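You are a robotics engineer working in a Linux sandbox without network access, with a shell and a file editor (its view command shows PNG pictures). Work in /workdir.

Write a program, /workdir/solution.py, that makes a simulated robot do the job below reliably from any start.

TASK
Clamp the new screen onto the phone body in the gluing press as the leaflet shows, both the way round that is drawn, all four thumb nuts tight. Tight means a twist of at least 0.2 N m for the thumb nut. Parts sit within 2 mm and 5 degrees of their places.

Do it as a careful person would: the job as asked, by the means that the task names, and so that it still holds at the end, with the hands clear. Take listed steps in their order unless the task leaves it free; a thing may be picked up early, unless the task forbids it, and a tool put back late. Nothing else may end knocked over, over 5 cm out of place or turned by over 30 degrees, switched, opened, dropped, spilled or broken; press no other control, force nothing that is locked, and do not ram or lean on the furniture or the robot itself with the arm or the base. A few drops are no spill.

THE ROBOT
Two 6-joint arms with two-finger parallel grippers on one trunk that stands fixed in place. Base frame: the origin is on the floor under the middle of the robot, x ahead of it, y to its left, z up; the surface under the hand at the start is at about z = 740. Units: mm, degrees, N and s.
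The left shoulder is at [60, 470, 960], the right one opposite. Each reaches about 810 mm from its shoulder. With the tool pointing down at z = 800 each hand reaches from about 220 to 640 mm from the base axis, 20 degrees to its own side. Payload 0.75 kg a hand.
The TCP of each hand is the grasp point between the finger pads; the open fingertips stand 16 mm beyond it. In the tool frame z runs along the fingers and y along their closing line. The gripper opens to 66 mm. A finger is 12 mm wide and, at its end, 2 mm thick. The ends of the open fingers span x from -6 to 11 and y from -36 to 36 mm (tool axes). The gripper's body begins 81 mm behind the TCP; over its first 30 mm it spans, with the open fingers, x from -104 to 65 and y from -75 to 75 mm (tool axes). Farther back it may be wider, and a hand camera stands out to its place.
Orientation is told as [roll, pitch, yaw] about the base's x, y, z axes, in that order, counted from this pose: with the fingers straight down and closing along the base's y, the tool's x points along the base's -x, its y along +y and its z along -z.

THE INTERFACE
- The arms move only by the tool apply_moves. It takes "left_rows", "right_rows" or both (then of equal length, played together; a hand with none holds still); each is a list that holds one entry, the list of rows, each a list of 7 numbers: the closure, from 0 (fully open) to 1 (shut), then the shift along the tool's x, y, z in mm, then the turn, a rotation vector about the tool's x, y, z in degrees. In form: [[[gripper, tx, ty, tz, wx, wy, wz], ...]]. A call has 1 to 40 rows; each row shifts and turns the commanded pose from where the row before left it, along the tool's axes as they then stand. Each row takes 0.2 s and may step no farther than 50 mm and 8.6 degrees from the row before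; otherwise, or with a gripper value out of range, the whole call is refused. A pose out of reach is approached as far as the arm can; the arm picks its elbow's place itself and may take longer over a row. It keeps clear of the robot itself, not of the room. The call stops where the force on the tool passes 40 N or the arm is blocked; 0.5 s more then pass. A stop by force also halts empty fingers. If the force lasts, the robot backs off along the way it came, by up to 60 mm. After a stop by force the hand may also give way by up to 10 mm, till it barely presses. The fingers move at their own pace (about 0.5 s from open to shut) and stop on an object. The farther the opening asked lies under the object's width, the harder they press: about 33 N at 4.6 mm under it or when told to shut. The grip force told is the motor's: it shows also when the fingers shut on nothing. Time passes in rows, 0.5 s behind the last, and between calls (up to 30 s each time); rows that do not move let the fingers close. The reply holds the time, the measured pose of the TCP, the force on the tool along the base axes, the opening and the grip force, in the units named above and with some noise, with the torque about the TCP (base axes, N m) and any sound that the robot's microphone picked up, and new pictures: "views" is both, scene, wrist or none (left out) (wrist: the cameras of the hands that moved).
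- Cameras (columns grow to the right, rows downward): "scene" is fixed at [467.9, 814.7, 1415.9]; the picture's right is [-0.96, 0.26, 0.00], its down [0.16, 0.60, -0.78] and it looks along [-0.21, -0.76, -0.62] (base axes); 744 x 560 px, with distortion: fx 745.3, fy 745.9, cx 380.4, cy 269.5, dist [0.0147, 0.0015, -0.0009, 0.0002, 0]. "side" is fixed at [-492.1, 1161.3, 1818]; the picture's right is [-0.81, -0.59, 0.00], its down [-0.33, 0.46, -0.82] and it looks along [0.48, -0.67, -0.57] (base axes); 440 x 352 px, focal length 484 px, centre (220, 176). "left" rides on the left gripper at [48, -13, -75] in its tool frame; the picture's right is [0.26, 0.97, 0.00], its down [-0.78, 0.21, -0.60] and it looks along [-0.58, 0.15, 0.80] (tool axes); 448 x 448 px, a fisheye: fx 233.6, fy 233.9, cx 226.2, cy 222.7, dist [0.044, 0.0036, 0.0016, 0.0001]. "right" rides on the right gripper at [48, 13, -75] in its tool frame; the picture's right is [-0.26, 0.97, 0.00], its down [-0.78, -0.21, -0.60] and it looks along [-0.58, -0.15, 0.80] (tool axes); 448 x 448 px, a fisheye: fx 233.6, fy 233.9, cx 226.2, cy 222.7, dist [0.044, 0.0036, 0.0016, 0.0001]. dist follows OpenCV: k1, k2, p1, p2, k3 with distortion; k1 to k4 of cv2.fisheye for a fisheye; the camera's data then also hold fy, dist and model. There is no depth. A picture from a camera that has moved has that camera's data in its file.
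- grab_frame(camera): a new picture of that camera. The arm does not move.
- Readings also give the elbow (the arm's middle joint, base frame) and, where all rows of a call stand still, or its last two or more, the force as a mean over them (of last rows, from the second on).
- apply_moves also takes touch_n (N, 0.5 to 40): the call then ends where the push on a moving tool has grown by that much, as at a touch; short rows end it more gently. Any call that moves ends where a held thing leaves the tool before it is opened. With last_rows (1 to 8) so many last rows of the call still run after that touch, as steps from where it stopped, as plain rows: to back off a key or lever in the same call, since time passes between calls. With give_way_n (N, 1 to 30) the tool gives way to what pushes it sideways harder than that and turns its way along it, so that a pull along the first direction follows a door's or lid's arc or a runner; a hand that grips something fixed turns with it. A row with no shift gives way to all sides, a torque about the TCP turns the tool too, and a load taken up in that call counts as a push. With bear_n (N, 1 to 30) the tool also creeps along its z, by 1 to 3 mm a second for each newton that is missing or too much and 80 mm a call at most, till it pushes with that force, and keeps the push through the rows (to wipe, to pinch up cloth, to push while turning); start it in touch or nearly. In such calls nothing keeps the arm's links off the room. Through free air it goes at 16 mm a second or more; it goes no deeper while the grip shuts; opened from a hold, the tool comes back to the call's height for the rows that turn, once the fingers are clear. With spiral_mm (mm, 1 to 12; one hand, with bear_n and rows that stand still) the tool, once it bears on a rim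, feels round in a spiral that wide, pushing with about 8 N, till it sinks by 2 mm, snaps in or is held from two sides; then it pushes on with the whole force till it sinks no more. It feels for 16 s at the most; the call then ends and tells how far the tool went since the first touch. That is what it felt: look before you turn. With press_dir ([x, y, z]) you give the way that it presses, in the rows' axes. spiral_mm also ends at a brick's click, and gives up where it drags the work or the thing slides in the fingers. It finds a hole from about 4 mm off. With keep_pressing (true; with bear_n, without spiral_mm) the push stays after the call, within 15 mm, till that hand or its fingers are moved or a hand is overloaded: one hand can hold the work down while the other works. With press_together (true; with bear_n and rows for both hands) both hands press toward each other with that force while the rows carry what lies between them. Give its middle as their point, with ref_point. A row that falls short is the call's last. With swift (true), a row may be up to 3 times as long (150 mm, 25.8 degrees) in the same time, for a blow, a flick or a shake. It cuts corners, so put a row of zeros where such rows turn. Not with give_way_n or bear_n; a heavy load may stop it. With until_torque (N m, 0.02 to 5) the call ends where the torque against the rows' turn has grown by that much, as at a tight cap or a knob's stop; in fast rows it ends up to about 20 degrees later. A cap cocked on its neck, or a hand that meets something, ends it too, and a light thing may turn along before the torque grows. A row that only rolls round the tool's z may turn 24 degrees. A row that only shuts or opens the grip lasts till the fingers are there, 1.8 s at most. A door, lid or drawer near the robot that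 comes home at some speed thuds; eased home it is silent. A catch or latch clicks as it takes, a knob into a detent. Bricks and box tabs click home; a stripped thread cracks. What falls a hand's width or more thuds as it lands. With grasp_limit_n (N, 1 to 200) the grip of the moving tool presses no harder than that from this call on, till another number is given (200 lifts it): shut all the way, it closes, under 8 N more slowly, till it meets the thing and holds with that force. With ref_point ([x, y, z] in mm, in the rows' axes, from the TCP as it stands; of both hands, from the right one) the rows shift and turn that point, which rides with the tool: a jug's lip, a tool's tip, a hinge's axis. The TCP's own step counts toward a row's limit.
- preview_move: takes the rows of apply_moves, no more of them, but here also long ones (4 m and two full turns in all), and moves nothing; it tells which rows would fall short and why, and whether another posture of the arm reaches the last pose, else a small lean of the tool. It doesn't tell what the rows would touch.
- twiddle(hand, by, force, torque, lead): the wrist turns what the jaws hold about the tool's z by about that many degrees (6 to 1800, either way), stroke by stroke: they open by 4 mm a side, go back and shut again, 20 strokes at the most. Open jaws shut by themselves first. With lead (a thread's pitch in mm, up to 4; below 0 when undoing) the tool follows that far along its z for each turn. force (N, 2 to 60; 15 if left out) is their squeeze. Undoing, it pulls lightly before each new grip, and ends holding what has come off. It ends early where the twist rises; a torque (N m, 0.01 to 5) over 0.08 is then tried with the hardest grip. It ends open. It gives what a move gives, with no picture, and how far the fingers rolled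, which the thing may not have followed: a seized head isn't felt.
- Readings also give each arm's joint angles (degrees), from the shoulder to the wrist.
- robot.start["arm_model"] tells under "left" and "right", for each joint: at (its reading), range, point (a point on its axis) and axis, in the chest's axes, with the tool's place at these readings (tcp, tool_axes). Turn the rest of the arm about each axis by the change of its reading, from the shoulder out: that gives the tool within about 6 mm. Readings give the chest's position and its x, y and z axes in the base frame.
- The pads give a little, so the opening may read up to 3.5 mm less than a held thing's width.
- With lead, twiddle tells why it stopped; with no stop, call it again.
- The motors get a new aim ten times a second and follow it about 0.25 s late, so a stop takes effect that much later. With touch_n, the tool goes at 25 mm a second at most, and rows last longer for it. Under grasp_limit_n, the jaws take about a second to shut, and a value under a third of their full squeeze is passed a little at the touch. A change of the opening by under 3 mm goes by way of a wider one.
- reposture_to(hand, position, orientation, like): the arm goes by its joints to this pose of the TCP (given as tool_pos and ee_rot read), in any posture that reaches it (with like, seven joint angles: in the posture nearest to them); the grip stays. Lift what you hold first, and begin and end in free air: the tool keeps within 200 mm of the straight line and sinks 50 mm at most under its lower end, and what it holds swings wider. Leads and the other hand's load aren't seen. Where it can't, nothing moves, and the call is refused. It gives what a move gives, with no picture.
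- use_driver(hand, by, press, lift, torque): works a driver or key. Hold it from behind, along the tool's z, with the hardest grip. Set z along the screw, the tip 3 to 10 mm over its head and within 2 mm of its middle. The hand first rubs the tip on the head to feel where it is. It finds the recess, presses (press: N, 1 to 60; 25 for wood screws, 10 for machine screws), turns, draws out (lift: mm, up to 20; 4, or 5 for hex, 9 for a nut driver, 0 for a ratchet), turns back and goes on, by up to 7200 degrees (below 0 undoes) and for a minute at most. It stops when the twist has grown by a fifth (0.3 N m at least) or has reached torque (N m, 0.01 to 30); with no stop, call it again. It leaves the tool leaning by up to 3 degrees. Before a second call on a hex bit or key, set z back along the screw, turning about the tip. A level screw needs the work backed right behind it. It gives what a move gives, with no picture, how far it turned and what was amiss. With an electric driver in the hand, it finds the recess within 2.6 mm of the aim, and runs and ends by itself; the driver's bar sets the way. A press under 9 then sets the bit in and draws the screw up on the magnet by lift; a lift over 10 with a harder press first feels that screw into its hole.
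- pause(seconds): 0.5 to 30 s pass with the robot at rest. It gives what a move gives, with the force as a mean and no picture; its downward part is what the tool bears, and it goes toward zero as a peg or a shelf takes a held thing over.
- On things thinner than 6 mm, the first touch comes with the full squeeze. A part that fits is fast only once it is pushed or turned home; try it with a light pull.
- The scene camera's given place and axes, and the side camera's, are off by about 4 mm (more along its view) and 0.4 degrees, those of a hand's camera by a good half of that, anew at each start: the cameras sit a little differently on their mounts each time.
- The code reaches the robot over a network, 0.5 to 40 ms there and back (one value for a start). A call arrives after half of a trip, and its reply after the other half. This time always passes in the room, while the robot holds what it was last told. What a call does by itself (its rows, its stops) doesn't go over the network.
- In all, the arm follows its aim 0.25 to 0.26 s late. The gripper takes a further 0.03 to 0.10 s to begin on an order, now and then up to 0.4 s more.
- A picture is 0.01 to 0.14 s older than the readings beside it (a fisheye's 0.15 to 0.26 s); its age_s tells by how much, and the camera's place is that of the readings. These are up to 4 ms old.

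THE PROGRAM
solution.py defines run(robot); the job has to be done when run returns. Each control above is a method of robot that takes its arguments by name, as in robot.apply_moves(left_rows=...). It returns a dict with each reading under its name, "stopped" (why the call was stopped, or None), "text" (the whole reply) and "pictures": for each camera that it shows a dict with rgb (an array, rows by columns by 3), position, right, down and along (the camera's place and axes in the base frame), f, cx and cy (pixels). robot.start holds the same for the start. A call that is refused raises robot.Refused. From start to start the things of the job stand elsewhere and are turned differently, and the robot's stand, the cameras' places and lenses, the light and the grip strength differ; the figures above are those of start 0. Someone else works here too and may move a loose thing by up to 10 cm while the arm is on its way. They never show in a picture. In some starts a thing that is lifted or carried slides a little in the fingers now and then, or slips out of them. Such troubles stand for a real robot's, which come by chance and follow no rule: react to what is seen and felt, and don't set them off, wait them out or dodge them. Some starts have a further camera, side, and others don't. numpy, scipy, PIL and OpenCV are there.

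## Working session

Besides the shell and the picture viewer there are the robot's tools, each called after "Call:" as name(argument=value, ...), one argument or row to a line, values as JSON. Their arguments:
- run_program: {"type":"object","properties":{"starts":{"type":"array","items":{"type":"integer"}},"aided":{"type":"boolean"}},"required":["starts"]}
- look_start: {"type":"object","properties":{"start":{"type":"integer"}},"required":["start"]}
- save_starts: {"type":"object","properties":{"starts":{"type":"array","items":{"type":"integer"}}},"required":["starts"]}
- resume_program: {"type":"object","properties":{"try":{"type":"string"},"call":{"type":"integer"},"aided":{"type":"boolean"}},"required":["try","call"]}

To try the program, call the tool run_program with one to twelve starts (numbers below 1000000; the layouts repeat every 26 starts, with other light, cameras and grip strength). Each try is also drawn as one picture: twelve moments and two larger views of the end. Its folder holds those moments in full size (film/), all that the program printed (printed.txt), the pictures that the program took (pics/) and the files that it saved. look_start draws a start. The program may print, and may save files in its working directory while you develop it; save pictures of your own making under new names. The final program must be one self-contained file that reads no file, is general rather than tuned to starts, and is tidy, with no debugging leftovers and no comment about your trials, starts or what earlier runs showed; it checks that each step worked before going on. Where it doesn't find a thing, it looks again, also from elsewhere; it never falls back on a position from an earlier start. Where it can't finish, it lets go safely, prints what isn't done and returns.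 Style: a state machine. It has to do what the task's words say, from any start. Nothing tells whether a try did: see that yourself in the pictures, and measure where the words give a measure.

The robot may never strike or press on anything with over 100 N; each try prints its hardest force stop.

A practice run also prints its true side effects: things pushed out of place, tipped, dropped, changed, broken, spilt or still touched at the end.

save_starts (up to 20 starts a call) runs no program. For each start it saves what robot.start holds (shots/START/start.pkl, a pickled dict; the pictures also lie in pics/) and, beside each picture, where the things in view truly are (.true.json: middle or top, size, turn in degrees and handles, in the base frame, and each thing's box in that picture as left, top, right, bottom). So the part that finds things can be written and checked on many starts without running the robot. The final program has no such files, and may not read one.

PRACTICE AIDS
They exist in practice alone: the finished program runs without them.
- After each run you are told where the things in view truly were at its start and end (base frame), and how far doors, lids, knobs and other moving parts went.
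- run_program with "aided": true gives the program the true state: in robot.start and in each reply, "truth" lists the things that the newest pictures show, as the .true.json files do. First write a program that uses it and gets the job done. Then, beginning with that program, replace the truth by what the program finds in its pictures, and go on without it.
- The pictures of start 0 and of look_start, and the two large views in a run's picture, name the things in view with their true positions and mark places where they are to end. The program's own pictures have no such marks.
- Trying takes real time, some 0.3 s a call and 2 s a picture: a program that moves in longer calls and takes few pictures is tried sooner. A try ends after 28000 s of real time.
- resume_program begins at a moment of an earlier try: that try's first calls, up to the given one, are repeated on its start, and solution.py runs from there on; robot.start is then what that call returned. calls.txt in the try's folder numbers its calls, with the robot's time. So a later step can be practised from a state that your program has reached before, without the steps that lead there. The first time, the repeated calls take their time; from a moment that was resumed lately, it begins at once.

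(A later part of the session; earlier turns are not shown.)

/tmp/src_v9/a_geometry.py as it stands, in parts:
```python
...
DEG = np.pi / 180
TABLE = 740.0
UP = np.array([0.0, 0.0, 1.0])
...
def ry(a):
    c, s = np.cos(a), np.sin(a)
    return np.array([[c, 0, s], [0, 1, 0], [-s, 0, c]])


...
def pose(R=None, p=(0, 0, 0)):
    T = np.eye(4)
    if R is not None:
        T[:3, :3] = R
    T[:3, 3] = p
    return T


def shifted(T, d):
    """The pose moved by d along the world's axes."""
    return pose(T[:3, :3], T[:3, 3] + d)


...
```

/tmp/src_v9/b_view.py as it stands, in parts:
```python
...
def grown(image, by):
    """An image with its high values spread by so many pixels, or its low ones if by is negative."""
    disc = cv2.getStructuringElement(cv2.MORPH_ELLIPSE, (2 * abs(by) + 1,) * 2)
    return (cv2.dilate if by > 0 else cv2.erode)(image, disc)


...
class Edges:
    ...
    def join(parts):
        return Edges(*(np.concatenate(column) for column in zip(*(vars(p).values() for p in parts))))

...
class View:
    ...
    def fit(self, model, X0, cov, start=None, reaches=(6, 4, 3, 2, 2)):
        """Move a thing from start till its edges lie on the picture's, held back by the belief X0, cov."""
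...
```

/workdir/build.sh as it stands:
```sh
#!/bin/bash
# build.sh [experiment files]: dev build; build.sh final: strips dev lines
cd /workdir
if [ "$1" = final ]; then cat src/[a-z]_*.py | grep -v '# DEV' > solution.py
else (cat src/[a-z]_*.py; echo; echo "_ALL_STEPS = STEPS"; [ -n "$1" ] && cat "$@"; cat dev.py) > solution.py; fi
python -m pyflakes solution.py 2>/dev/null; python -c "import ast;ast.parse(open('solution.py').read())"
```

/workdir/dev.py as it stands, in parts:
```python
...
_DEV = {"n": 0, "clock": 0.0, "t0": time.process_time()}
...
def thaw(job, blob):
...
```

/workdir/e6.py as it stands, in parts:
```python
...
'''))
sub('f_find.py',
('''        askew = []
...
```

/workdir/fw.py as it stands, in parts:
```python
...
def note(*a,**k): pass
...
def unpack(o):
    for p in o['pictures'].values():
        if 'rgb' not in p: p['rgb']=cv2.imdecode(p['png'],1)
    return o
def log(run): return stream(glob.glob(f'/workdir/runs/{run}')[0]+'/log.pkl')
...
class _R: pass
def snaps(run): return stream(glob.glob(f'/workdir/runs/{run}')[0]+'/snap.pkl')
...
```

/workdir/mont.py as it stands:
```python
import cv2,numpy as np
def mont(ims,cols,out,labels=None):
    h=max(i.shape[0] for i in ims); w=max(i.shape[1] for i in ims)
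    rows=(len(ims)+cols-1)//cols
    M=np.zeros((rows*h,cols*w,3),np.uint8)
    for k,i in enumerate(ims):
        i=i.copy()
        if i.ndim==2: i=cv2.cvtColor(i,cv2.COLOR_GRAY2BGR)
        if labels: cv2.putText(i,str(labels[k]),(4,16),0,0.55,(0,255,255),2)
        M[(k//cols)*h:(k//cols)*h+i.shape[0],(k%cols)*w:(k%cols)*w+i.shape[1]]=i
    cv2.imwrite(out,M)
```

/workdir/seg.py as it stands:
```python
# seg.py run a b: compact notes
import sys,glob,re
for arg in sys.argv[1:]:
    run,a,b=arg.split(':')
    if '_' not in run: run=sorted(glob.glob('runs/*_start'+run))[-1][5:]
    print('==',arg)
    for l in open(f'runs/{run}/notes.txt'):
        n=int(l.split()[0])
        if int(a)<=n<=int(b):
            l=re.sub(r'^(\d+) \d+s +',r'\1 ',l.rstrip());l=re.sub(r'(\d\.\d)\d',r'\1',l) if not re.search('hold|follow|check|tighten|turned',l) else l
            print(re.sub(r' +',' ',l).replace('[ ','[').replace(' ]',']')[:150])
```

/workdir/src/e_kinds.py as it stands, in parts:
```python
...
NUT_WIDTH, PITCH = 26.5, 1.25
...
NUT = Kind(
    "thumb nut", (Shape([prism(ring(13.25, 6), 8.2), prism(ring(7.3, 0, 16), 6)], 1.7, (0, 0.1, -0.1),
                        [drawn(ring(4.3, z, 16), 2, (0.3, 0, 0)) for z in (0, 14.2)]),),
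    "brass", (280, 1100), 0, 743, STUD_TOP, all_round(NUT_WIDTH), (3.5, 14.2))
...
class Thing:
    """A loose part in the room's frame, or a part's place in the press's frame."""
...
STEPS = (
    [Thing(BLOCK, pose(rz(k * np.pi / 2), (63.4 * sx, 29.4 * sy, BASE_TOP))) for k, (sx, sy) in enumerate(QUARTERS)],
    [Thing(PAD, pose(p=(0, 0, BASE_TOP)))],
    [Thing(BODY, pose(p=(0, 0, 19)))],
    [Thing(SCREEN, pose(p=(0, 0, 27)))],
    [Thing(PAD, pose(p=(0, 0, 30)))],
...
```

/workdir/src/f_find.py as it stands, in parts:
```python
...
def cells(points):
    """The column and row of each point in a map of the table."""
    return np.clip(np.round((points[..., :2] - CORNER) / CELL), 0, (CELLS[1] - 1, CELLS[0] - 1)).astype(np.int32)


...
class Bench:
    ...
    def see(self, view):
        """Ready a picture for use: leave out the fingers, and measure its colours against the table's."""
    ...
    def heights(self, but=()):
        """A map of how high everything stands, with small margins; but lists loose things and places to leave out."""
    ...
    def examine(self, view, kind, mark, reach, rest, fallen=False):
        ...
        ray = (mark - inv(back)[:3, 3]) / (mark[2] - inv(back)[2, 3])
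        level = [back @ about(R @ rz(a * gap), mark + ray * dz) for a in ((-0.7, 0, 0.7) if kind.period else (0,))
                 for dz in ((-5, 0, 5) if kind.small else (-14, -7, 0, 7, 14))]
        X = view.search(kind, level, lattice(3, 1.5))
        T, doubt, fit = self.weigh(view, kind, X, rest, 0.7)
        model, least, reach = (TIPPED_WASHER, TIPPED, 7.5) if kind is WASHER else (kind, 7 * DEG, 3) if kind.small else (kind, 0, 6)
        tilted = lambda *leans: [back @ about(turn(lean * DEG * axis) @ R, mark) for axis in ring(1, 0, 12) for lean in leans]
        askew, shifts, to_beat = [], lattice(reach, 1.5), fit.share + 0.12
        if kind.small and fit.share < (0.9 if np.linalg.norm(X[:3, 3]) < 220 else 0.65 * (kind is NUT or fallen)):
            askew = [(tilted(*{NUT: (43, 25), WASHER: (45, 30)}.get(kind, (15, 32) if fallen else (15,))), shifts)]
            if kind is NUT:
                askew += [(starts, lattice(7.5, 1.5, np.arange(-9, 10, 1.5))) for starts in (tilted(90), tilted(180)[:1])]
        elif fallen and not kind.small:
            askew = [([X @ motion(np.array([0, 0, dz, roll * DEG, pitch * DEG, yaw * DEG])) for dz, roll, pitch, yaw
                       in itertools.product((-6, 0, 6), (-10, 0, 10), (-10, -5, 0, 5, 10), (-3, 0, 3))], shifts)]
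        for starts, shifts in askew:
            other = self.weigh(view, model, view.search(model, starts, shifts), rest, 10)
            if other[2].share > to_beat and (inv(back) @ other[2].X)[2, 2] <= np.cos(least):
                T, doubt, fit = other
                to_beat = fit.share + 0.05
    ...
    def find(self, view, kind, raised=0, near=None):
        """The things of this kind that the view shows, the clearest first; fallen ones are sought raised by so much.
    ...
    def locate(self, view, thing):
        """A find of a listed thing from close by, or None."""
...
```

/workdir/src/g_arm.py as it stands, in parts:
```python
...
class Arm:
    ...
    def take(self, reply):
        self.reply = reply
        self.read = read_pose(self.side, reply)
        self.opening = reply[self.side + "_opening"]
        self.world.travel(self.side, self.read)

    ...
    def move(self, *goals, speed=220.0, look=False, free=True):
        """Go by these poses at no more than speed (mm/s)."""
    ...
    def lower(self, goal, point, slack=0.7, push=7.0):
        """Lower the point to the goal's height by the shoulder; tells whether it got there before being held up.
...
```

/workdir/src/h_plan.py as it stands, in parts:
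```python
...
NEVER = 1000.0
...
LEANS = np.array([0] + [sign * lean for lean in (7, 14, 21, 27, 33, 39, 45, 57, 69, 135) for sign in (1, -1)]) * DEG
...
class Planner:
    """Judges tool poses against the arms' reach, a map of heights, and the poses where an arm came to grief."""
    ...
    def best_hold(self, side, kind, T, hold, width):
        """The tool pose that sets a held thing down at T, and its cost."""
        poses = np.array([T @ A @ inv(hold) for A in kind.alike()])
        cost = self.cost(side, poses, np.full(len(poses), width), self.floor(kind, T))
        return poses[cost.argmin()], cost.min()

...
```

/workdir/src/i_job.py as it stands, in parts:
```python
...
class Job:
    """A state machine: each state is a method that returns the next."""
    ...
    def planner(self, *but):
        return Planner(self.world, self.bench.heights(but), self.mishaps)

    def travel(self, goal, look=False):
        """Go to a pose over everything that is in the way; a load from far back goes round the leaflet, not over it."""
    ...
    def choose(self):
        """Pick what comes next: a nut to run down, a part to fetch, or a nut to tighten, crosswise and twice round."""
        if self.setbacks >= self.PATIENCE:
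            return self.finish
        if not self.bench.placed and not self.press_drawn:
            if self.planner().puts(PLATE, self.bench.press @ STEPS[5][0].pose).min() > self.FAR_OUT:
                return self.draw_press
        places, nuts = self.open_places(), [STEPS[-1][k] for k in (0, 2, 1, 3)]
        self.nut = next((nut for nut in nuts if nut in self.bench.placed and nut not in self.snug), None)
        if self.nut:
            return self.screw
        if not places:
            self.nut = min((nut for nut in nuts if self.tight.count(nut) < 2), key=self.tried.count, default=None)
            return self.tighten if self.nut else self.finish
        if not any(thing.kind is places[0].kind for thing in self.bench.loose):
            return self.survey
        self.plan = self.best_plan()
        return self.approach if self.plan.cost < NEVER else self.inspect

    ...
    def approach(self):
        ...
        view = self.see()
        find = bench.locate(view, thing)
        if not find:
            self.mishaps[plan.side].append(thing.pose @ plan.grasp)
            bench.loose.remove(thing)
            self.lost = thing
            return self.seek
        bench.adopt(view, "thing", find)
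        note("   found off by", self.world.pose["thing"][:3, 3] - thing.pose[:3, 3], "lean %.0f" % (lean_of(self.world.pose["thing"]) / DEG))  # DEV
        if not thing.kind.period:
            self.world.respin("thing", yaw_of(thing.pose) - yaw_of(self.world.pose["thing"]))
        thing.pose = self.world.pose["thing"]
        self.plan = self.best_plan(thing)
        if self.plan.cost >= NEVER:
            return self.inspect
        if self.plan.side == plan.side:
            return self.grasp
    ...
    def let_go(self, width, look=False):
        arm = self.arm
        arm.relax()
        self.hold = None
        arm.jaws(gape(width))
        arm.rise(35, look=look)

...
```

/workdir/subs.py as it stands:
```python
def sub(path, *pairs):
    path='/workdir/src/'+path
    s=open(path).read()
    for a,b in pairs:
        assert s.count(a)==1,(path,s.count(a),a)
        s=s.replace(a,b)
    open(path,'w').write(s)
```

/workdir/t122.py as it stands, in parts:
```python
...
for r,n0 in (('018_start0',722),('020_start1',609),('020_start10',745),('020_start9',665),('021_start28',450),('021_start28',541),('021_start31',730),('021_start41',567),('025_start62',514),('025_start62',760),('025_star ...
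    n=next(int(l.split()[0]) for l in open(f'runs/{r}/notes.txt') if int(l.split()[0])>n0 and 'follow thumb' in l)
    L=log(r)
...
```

```bash
cd /workdir; cat src/g_arm.py
```

```text
# ---------------------------------------------------------------- moving an arm

def way(side, start, goal, n):
    """Poses that ease in and out along the straight way, or by the joints where the wrist would come near to flipping."""
    s = np.arange(1, n + 1) / n
    s = 0.3 * s + 0.7 * s * s * (3 - 2 * s)
    by_joints = joints(side, start) + np.outer(s, joints(side, goal) - joints(side, start))
    poses = []
    for part, q in zip(s, by_joints):
        T = pose(turn_onto(start[:3, 2], unit(start[:3, 2] * (1 - part) + goal[:3, 2] * part)) @ start[:3, :3],
                 start[:3, 3] * (1 - part) + goal[:3, 3] * part)
        T = within_reach(side, T, REACH + 5)
        poses.append(T @ pose(rz(q[5] - joints(side, T)[5])))
    return poses if joints(side, np.array(poses))[:, 4].min() > 10 * DEG else [forward(side, q)[0] for q in by_joints]


class Arm:
    """One arm.  Its joints sag and stick, so each command is led by what the joint has been seen to lag."""
    SAG = np.array([0.0, -1.1, -0.3, 0.0, -0.1, 0.0]) * DEG
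    STICK = np.array([0.16, 0.75, 0.35, 0.08, 0.08, 0.08]) * DEG
    CAUTION = np.array([0.5, 0.0, 4.0, 0.3, 0.3, 0.05]) / DEG
    ENDS = np.array([174, 69.5, 177, 173, 125, 173]) * DEG
    SENSES = {"left": (-1, 1, 1, -1, 1, -1), "right": (1, 1, 1, 1, 1, 1)}   # how the robot counts each joint

    def __init__(self, robot, side, world):
        self.robot, self.side, self.world = robot, side, world
        self.sag, self.stick = self.SAG, self.STICK.copy()
        self.closure = 0.0
        self.take(robot.start)
        self.command, self.in_step = self.read, False

    @property
    def tool(self):
        return self.world.true(self.side, self.read)

    @property
    def twist(self):
        """The torque (N m) against a clockwise roll of the tool."""
        return -np.dot(self.reply[self.side + "_moment"], self.read[:3, 2])

    @property
    def burden(self):
        """The force (N) that holds the tool down."""
        return -self.reply[self.side + "_contact_force"][2]

    def take(self, reply):
        self.reply = reply
        self.read = read_pose(self.side, reply)
        self.opening = reply[self.side + "_opening"]
        self.world.travel(self.side, self.read)

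    def get_in_step(self):
        """In free air, make the commanded pose and the posture known again."""
        if not self.in_step:
            rpy = Rotation.from_matrix(self.command[:3, :3] @ DOWN).as_euler("xyz", degrees=True)
            posture = np.insert(joints(self.side, self.command) * self.SENSES[self.side], 2, 0) / DEG
            with contextlib.suppress(self.robot.Refused):
                self.take(self.robot.reposture_to(hand=self.side, position=self.command[:3, 3].tolist(),
                                                  orientation=rpy.tolist(), like=posture.tolist()))
                self.in_step = True

    def send(self, poses, look=False, **options):
        """Command these poses in turn; tells whether a torque, or the grip slipping under it, ended the move."""
        rows, last, scale = [], self.command, 3 if options.get("swift") else 1
        for T in poses:
            step = motion_of(inv(last) @ T)
            n = int(max(np.linalg.norm(step[:3]) / 48, np.linalg.norm(step[3:]) / (8.4 * DEG)) / scale) + 1
            for k in range(1, n + 1):
                here = last @ motion(step * k / n)
                move = motion_of(inv(rows[-1][0] if rows else last) @ here)
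                rows.append((here, [self.closure, *move[:3].tolist(), *(move[3:] / DEG).tolist()]))
            last = T
        for first in range(0, len(rows), 40):
            batch = rows[first:first + 40]
            views = "wrist" if look and first + 40 >= len(rows) else "none"
            try:
                self.take(self.robot.apply_moves(**{self.side + "_rows": [[row for _, row in batch]]}, views=views, **options))
            except self.robot.Refused as refusal:
                raise Trouble(f"a move of the {self.side} arm was refused: {refusal}") from None
            self.command, stopped = batch[-1][0], self.reply["stopped"]
            if stopped or "out of reach" in self.reply["text"]:
                self.command, self.in_step = self.posed(joints(self.side, self.read) + self.sag), False
                note("   stopped", stopped or [l for l in self.reply["text"].split("\n") if "out of reach" in l])  # DEV
                if stopped and "until_torque" in options and ("torque grew" in stopped or "left the tool" in stopped):
                    return True
                raise Trouble(f"the {self.side} arm was stopped: {stopped or 'out of reach'}")
        return False

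    def posed(self, q):
        """The command for these joint angles, kept short of their ends."""
        return forward(self.side, np.clip(q, -self.ENDS, self.ENDS))[0]

    def lag(self):
        return joints(self.side, self.command) - joints(self.side, self.read)

    def trace(self, poses, look=False, free=True, **options):
        """Pass through these poses, one a row; free tells that they end out of touch."""
        side = self.side
        first, lead = joints(side, self.read), self.lag()
        anchor, heading, commands = first.copy(), np.zeros(6), []
        for T in poses:
            q = self.world.reading(side, T)
            moved = np.abs(q - anchor) > 0.15 * DEG
            heading[moved], anchor[moved] = np.sign(q - anchor)[moved], q[moved]
            lead = np.where(heading == 0, np.clip(lead, self.sag - self.stick, self.sag + self.stick),
                            self.sag + heading * self.stick)
            commands.append(self.posed(q + lead))
        ended = self.send(commands + commands[-1:] * look, look, **options)
        if free and self.in_step:
            off = self.lag() - self.sag
            slid = (np.abs(q - first) > 1.2 * DEG) & (heading == np.sign(q - first))
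            error = off - np.where(slid, heading * self.stick, np.clip(off, -self.stick, self.stick))
            error = np.clip(error, -DEG, DEG)
            self.sag = np.clip(self.sag + 0.4 * error, self.SAG - 2 * DEG, self.SAG + 2 * DEG)
            self.stick[1] = np.clip(self.stick[1] + 0.25 * error[1] * heading[1] * slid[1], 0.5 * DEG, 1.1 * DEG)
        return ended

    def move(self, *goals, speed=220.0, look=False, free=True):
        """Go by these poses at no more than speed (mm/s)."""
        start, poses = self.tool, []
        for goal in goals:
            swing = np.linalg.norm(turn_vector(start[:3, :3].T @ goal[:3, :3]))
            swing = max(swing, *np.abs(joints(self.side, goal) - joints(self.side, start))[3:])
            n = int(1.35 * max(np.linalg.norm(goal[:3, 3] - start[:3, 3]) / (0.2 * speed), swing / (8 * DEG))) + 1
            poses += way(self.side, start, goal, n)
            start = goal
        self.trace(poses, look, free)

    def rise(self, height, **options):
        self.move(within_reach(self.side, shifted(self.tool, height * UP), REACH + 3), speed=80, **options)

    def miss(self, goal, point):
        """The shift of a point of the tool and the turn (mm, degrees; the room's axes) that are left to the goal."""
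        tool = self.tool
        return np.r_[carry(goal, point) - carry(tool, point), turn_vector(goal[:3, :3] @ tool[:3, :3].T) / DEG]

    def leverage(self, point):
        """How each joint shifts a point of the tool and turns the tool, in the units of miss."""
        R, J = self.tool[:3, :3], forward(self.side, joints(self.side, self.read))[1]
        return np.vstack([R @ (J[:3] + np.cross(J[3:].T, point).T), R @ J[3:] / DEG])

    def step_joints(self, step):
        """Turn the joints by these small angles; those with none keep their command."""
        q, old = joints(self.side, self.read), joints(self.side, self.command)
        sliding = q + step + self.sag + np.sign(step) * (self.stick - 0.05 * DEG)
        new = np.where(step > 0, np.maximum(old + 0.7 * step, sliding), np.minimum(old + 0.7 * step, sliding))
        new = np.where(step == 0, old, new)
        self.send([self.posed((old + new) / 2), self.posed(new)])

    def aim(self, goal, point, across, lean=2.0, yaw=1.0, least=-np.inf, tries=4):
        """Correct till the shoulder alone, lowering the tool, would bring the point within these bounds of the goal.

        It ends early with less than the least height left.  Gives the miss as a multiple of the bounds.
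        """
        bounds = np.array([across, across, 0.1, lean, lean, yaw])
        for attempt in range(tries + 1):
            J, miss = self.leverage(point), self.miss(goal, point)
            left = (miss - J[:, 1] * miss[2] / J[2, 1]) / bounds
            worst = max(np.hypot(*left[:2]), np.hypot(*left[3:5]), abs(left[5]))
            note("   aim", attempt, left * bounds, "height %.1f" % -miss[2])  # DEV
            if worst <= 1 or attempt == tries or -miss[2] < least:
                return worst
            J = J / bounds[:, None]
            step = np.linalg.lstsq(np.vstack([J, np.diag(self.CAUTION)]), np.r_[miss / bounds, np.zeros(6)], rcond=None)[0]
            step[np.linalg.norm(J[[0, 1, 3, 4, 5]], axis=0) * np.abs(step) < 0.25] = 0
            step[1] = 0
            self.step_joints(step * (0.7 if attempt else 0.9))

    def lower(self, goal, point, slack=0.7, push=7.0):
        """Lower the point to the goal's height by the shoulder; tells whether it got there before being held up.

        It is held up when the command has gone on by push (mm) without it.
        """
        pushed, left = 0.0, -self.miss(goal, point)[2]
        for _ in range(12):
            note("   lower: left %.1f pushed %.1f" % (left, pushed), self.miss(goal, point)[:2])  # DEV
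            if left <= slack or pushed >= push:
                break
            step = np.clip(0.85 * left, 2.0 + pushed / 2, 4.0)
            self.step_joints(np.array([0, -step / self.leverage(point)[2, 1], 0, 0, 0, 0]))
            sank = left + self.miss(goal, point)[2]
            left, pushed = left - sank, 0.0 if sank > 0.6 * step else pushed + step - sank
        return left <= slack

    def feel(self, goal, point, slack):
        """While bearing down, circle the point ever wider round the goal till it sinks; tells whether it did."""
        J, start = self.leverage(point)[[0, 1, 5], 3:], self.miss(goal, point)
        centre = np.r_[joints(self.side, self.command)[:3], (joints(self.side, self.read) + self.sag)[3:]]
        command = lambda *off: self.posed(centre + np.r_[0, 0, 0, np.linalg.solve(J, start[[0, 1, 5]] + off)])
        for rows in np.arange(40).reshape(4, 10):
            self.send([command((1.5 + k / 8) * np.cos(k), (1.5 + k / 8) * np.sin(k), 1.3 * np.sin(0.57 * k)) for k in rows])
            height = self.miss(goal, point)[2]
            note("   feel", self.miss(goal, point))  # DEV
            if height > min(start[2] + 2.0, -slack):
                break
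        self.send([command(0, 0, 0)])
        return self.miss(goal, point)[2] > min(start[2] + 1.5, -slack)

    def relax(self):
        """Stop pushing, no more than the hand needs to stay where it is when it lets go."""
        off, play = self.lag() - self.sag, self.stick + np.array([0.15, 0.8, 0.8, 0.3, 0.3, 0.3]) * DEG
        if (np.abs(off) > play).any():
            self.send([self.posed(joints(self.side, self.read) + self.sag + np.clip(off, -play, play))])

    def jaws(self, opening, squeeze=200.0):
        """Open or shut to this width, pressing no harder than squeeze (N)."""
        self.closure = float(np.clip(1 - opening / WIDE, 0, 1))
        self.send([self.command], grasp_limit_n=squeeze)

    def view(self):
        """The hand camera's picture of the present moment."""
        if self.side not in self.reply["pictures"]:
            self.take({**self.reply, "pictures": self.robot.grab_frame(camera=self.side)["pictures"]})
        return View(self.side, self.reply)
```

```bash
cd /workdir; cat > t125.py <<'EOF'
exec(open('fw.py').read())
import re
runs=sorted(glob.glob('runs/026_*'))[int(sys.argv[1])::2]
for r in runs:
    r=r[5:];L=log(r);S=snaps(r);out=[]
    lines=open(f'runs/{r}/notes.txt').read().split('\n')
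    ns=[];kind=None
    for l in lines:
        w=l.split()
        if len(w)<3: continue
        if w[2]=='plan': kind=w[4]
        if 'found off by' in l and kind=='nut': ns.append((int(w[0]),int(w[-1])))
    for n,lean in ns:
        s0=[s for s in S if s[0]<n and s[1]=='approach'][-1]
        rr=_R();rr.start=unpack(L[0]);J=Job(rr);thaw(J,s0[2])
        s=list(L[n]['pictures'])[0];J.arm=J.arms[s];J.arm.take(unpack(L[n]));v=J.see()
        t0=time.time();f=J.bench.locate(v,J.plan.thing)
        out.append('%d:%d>%s'%(n,lean,'None' if not f else '%.0f(%.2f)'%(np.degrees(np.arccos(f.thing.pose[2,2])),f.fit.share)))
    # survey pictures
    k=[s for s in S if s[1]=='choose'][0]
    rr=_R();rr.start=unpack(L[0]);J=Job(rr);thaw(J,k[2]);sv=[]
    for n in range(1,k[0]+1):
        if L[n]['pictures']:
            s=list(L[n]['pictures'])[0];J.arm=J.arms[s];J.arm.take(unpack(L[n]));v=J.see()
            sv+=['%.0f'%np.degrees(np.arccos(f.thing.pose[2,2])) for f in J.bench.find(v,NUT)]
    print(r,' '.join(out),'| survey',' '.join(sv),flush=True)
EOF
(timeout 550 python t125.py 0 > /tmp/a0.txt 2>&1 & timeout 550 python t125.py 1 > /tmp/a1.txt 2>&1; wait); cat /tmp/a0.txt /tmp/a1.txt
```

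```text
026_start72 458:0>0(0.93) 515:0>0(0.95) 579:0>0(0.91) 658:0>0(0.88) | survey 0 44 0 0 0 0 0 0 0
026_start75 399:0>0(0.80) 472:0>0(0.86) 491:0>0(1.00) 557:0>0(0.86) 575:0>0(1.00) 643:0>0(0.86) | survey 0 0 175 0 0 0 0 0 0 0 0 0 0 0
026_start77 445:0>0(0.85) 466:0>0(0.93) 529:0>0(0.95) 595:0>0(0.81) 718:0>0(0.92) 734:0>0(0.91) | survey 0 0 0 0 0 0 0 89 0 0 0 0
026_start79 549:0>0(0.95) 569:0>0(0.89) 665:0>0(0.93) 727:0>0(0.93) 862:0>0(0.99) 881:0>0(0.91) | survey 0 0 0 0 0 0 0 0 0 0
026_start88 507:0>0(0.89) 524:0>0(0.91) 623:0>0(0.80) 680:0>0(0.74) 790:0>0(0.91) 807:0>0(0.97) | survey 0 0 0 0 0 0 0 0 0 0 0
026_start93 484:0>0(0.97) 551:0>0(0.97) 617:0>0(0.93) 636:0>0(0.89) 651:0>0(0.97) 680:0>0(0.84) 696:0>0(0.78) 815:25>88(0.77) | survey 46 0 0 0 0 0 0 0
026_start74 463:0>0(0.81) 528:0>0(0.91) 595:0>0(0.84) 601:0>0(0.82) 739:0>0(0.91) 757:0>0(1.00) | survey 0 0 0 0 0 0 0 0 0 0
026_start76 438:36>36(0.88) 501:0>0(0.91) 580:0>0(0.92) 689:18>18(0.82) 709:0>0(0.97) | survey 0 0 0 0 0 31 0 0 0 0 32 0 0 0
026_start78 452:0>0(0.88) 469:0>0(0.99) 539:0>0(0.86) 557:0>0(0.97) 623:0>0(0.80) 697:0>0(0.92) | survey 0 0 0 0 0 0 0 0 0 0 0 0 0 0
026_start84 378:0>0(0.86) 434:0>0(0.91) 491:0>0(0.91) 512:0>0(0.91) 639:13>13(0.91) | survey 0 0 0 0 0 0 0 0 0 0 0 0
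026_start92 508:0>0(0.89) 628:0>0(0.89) 797:0>0(0.91) 815:0>0(0.95) 869:0>170(0.81) 887:0>0(0.86) 970:14>14(0.91) | survey 0 0 0 0 0 0 0 0 0 0 0
026_start96 435:0>0(0.93) 495:0>0(0.91) 514:0>0(0.91) 537:0>0(0.85) 558:0>0(0.89) 622:0>0(0.86) | survey 0 44 0 0 0 0 0 0 0 0 0 0 0
```

```bash
cd /workdir; python seg.py 92:862:875 | head -30; python show2.py 92:869z; cat show2.py
```

```text
== 92:862:875
862 stopped stopped in row 19 (left hand): the held thing left the tool; the commanded pose is now the measured one
862 TROUBLE the left arm was stopped: stopped in row 19 (left hand): the held thing left the tool; the commanded pose is now the measured one
862 STATE recover
866 STATE seek
867 follow press 0.87 199 [0.96 3.89 1.66 -0.61 -0.33 -2.39]
867 STATE choose
867 plan thumb nut [418.2 -293.3 741.] right cost 9.2 lean 0 width 26 spot [421.9 -36.8]
867 STATE approach
869 found off by [-2.2 2.9 -0.5] lean 0
869 plan thumb nut [416.0 -290.4 740.4] right cost 9.2 lean 0 width 26 spot [421.9 -36.8]
869 STATE grasp
870 follow thumb nut 0.68 50 [-0.16 -0.11 -0.58 0.04 -0.09 -0.03]
871 aim 0 [4.3 1.7 0. 0.5 -0.9 0.] height 8.7
872 aim 1 [1.3 1.4 0. 0.1 -0.2 0.4] height 6.9
873 aim 2 [0.4 0.0 0. -0.2 -0.1 -0.] height 6.9
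873 lower: left 6.9 pushed 0.0 [-2.8 -1.5]
874 lower: left 3.9 pushed 0.0 [-2.1 -0.8]
875 lower: left 3.1 pushed 2.5 [-1.9 -0.8]
# show2.py run:n[z] ...: pictures of several runs, smaller
exec(open('fw.py').read())
ims=[];C={}
for a in sys.argv[1:]:
    run,n=a.split(':');z='z' in n;nom='n' in n;n=int(n.strip('zn'))
    if '_' not in run: run=sorted(glob.glob('runs/*_start'+run))[-1][5:]
    if run not in C: C[run]=log(run),stream(f'runs/{run}/keep.pkl')
    L,K=C[run];o=unpack(L[n])
    for side,p in o['pictures'].items():
        if side not in HANDS: continue
        marks=[(*d['marks'],'%s %.2f %s'%(d['what'],d['share'],'%.2f'%d['extra'] if d['what']=='find' else '')) for t,k,d in K if k==n and t=='trace' and d['side']==side and not nom]
        im=overlay(p['rgb'],marks,2.5)[225:225+500,310:310+500].copy() if z else overlay(p['rgb'],marks,500/448)[:500,:500].copy()
        cv2.putText(im,a,(5,490),0,.7,(0,255,255),2);ims.append(im)
c=3 if len(ims)>4 or len(ims)==3 else 2 if len(ims)>1 else 1
while len(ims)%c: ims.append(ims[0]*0)
cv2.imwrite('v/s.png',np.vstack([np.hstack(ims[i:i+c]) for i in range(0,len(ims),c)]))
```

```bash
cd /workdir; python show2.py 92:869z 92:869nz 93:667nz 93:815nz
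```

```text
(no output)
```

View /workdir/v/s.png

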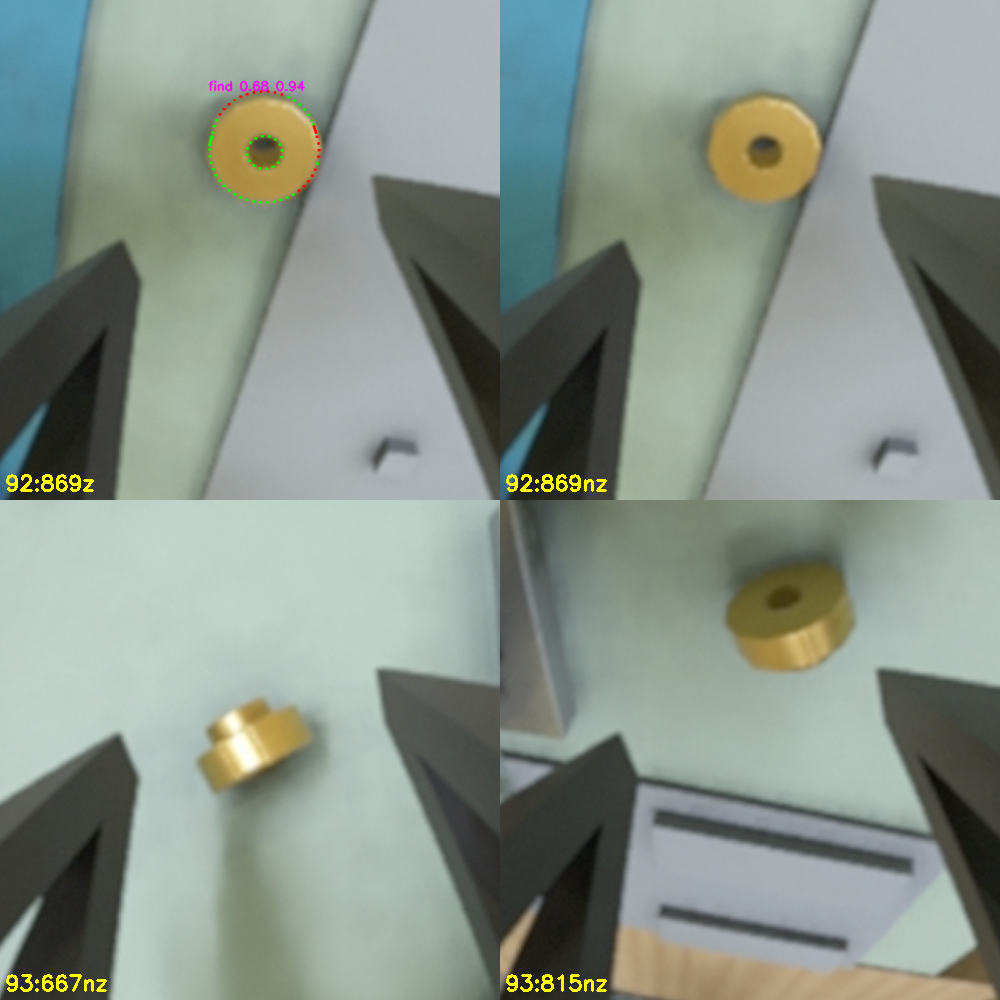

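```bash
cd /workdir; python - <<'EOF'
from subs import sub
sub('f_find.py',('''        if kind.small and fit.share < (0.9 if np.linalg.norm(X[:3, 3]) < 220 else 0.65 * (kind is NUT or fallen)):
''','''        close = np.linalg.norm(X[:3, 3]) < 220
        if kind.small and fit.share < (0.9 if close else 0.65 * (kind is NUT or fallen)):
'''),('''            if kind is NUT:
                askew +=''','''            if kind is NUT and (close or fallen):
                askew +='''))
EOF
cat > exp_topple.py <<'EOF'

_exp = {"n": 0}
_rng = np.random.default_rng()
_grasp, _choose, _takes, _best = Job.grasp, Job.choose, Planner.takes, Job.best_plan


def open_places(self):
    return list(STEPS[-1])


def takes(self, kind, T):
    c = _takes(self, kind, T)
    if kind is NUT and T[2, 2] > 0.9:
        c = c + np.tile(np.where(np.isin(np.round(np.abs(LEANS) / DEG), (39, 45)), 0, 25), len(kind.grips))
    return c


def drop(self):
    P, arm = self.planner(), self.arm
    pitch = np.arctan2(self.hold[0, 2], -self.hold[2, 2])
    fake = pose(ry(pitch + (1 if pitch > 0 else -1) * 44 * DEG) @ self.hold[:3, :3], self.hold[:3, 3])
    wide = grown(self.bench.heights(), 20)
    h = [0, 25, 55, 0, 90][_exp["n"] % 5]
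    ways = []
    for _ in range(300):
        p = np.array([_rng.uniform(300, 520), _rng.uniform(-350, 350), TABLE + 5.0])
        c, r = cells(p)
        if wide[r, c] < TABLE + 1:
            goal, cost = P.best_hold(arm.side, NUT, pose(p=p + (h + 4) * UP), fake, NUT_WIDTH)
            ways.append((cost + _rng.uniform(0, 2), goal))
            if len(ways) > 12:
                break
    cost, goal = min(ways, key=lambda w: w[0], default=(np.inf, None))
    if cost >= NEVER:
        note("EXP no drop")
        return self.lay_down
    _exp["n"] += 1
    self.travel(shifted(goal, 20 * UP))
    arm.move(goal, speed=60)
    if h == 0:
        arm.lower(shifted(goal, -6 * UP), self.hold[:3, 3], push=3)
    T = arm.tool @ self.hold
    note("EXP drop", _exp["n"], h, "tilt %.0f" % (np.arccos(T[2, 2]) / DEG), T[:3, 3])
    self.lost = Thing(NUT, T)
    self.let_go(NUT_WIDTH)
    self.setbacks = self.surveys = 0
    return self.seek


def grasp(self):
    upright = self.plan.thing.pose[2, 2] > 0.9
    nxt = _grasp(self)
    note("EXP grasped", "tilt %.0f" % (np.arccos(np.clip(self.plan.thing.pose[2, 2], -1, 1)) / DEG), nxt.__name__)
    if _DEV["n"] > 400:
        self.plan.place = None
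        self.setbacks = 17
        return self.lay_down
    return self.drop if upright or nxt.__name__ == "insert" else nxt


def choose(self):
    self.press_drawn = True
    return self.finish if _DEV["n"] > 400 else _choose(self)


Job.grasp, Job.choose, Job.drop, Job.open_places, Planner.takes = grasp, choose, drop, open_places, takes
EOF
./build.sh exp_topple.py
```

```text
(no output)
```

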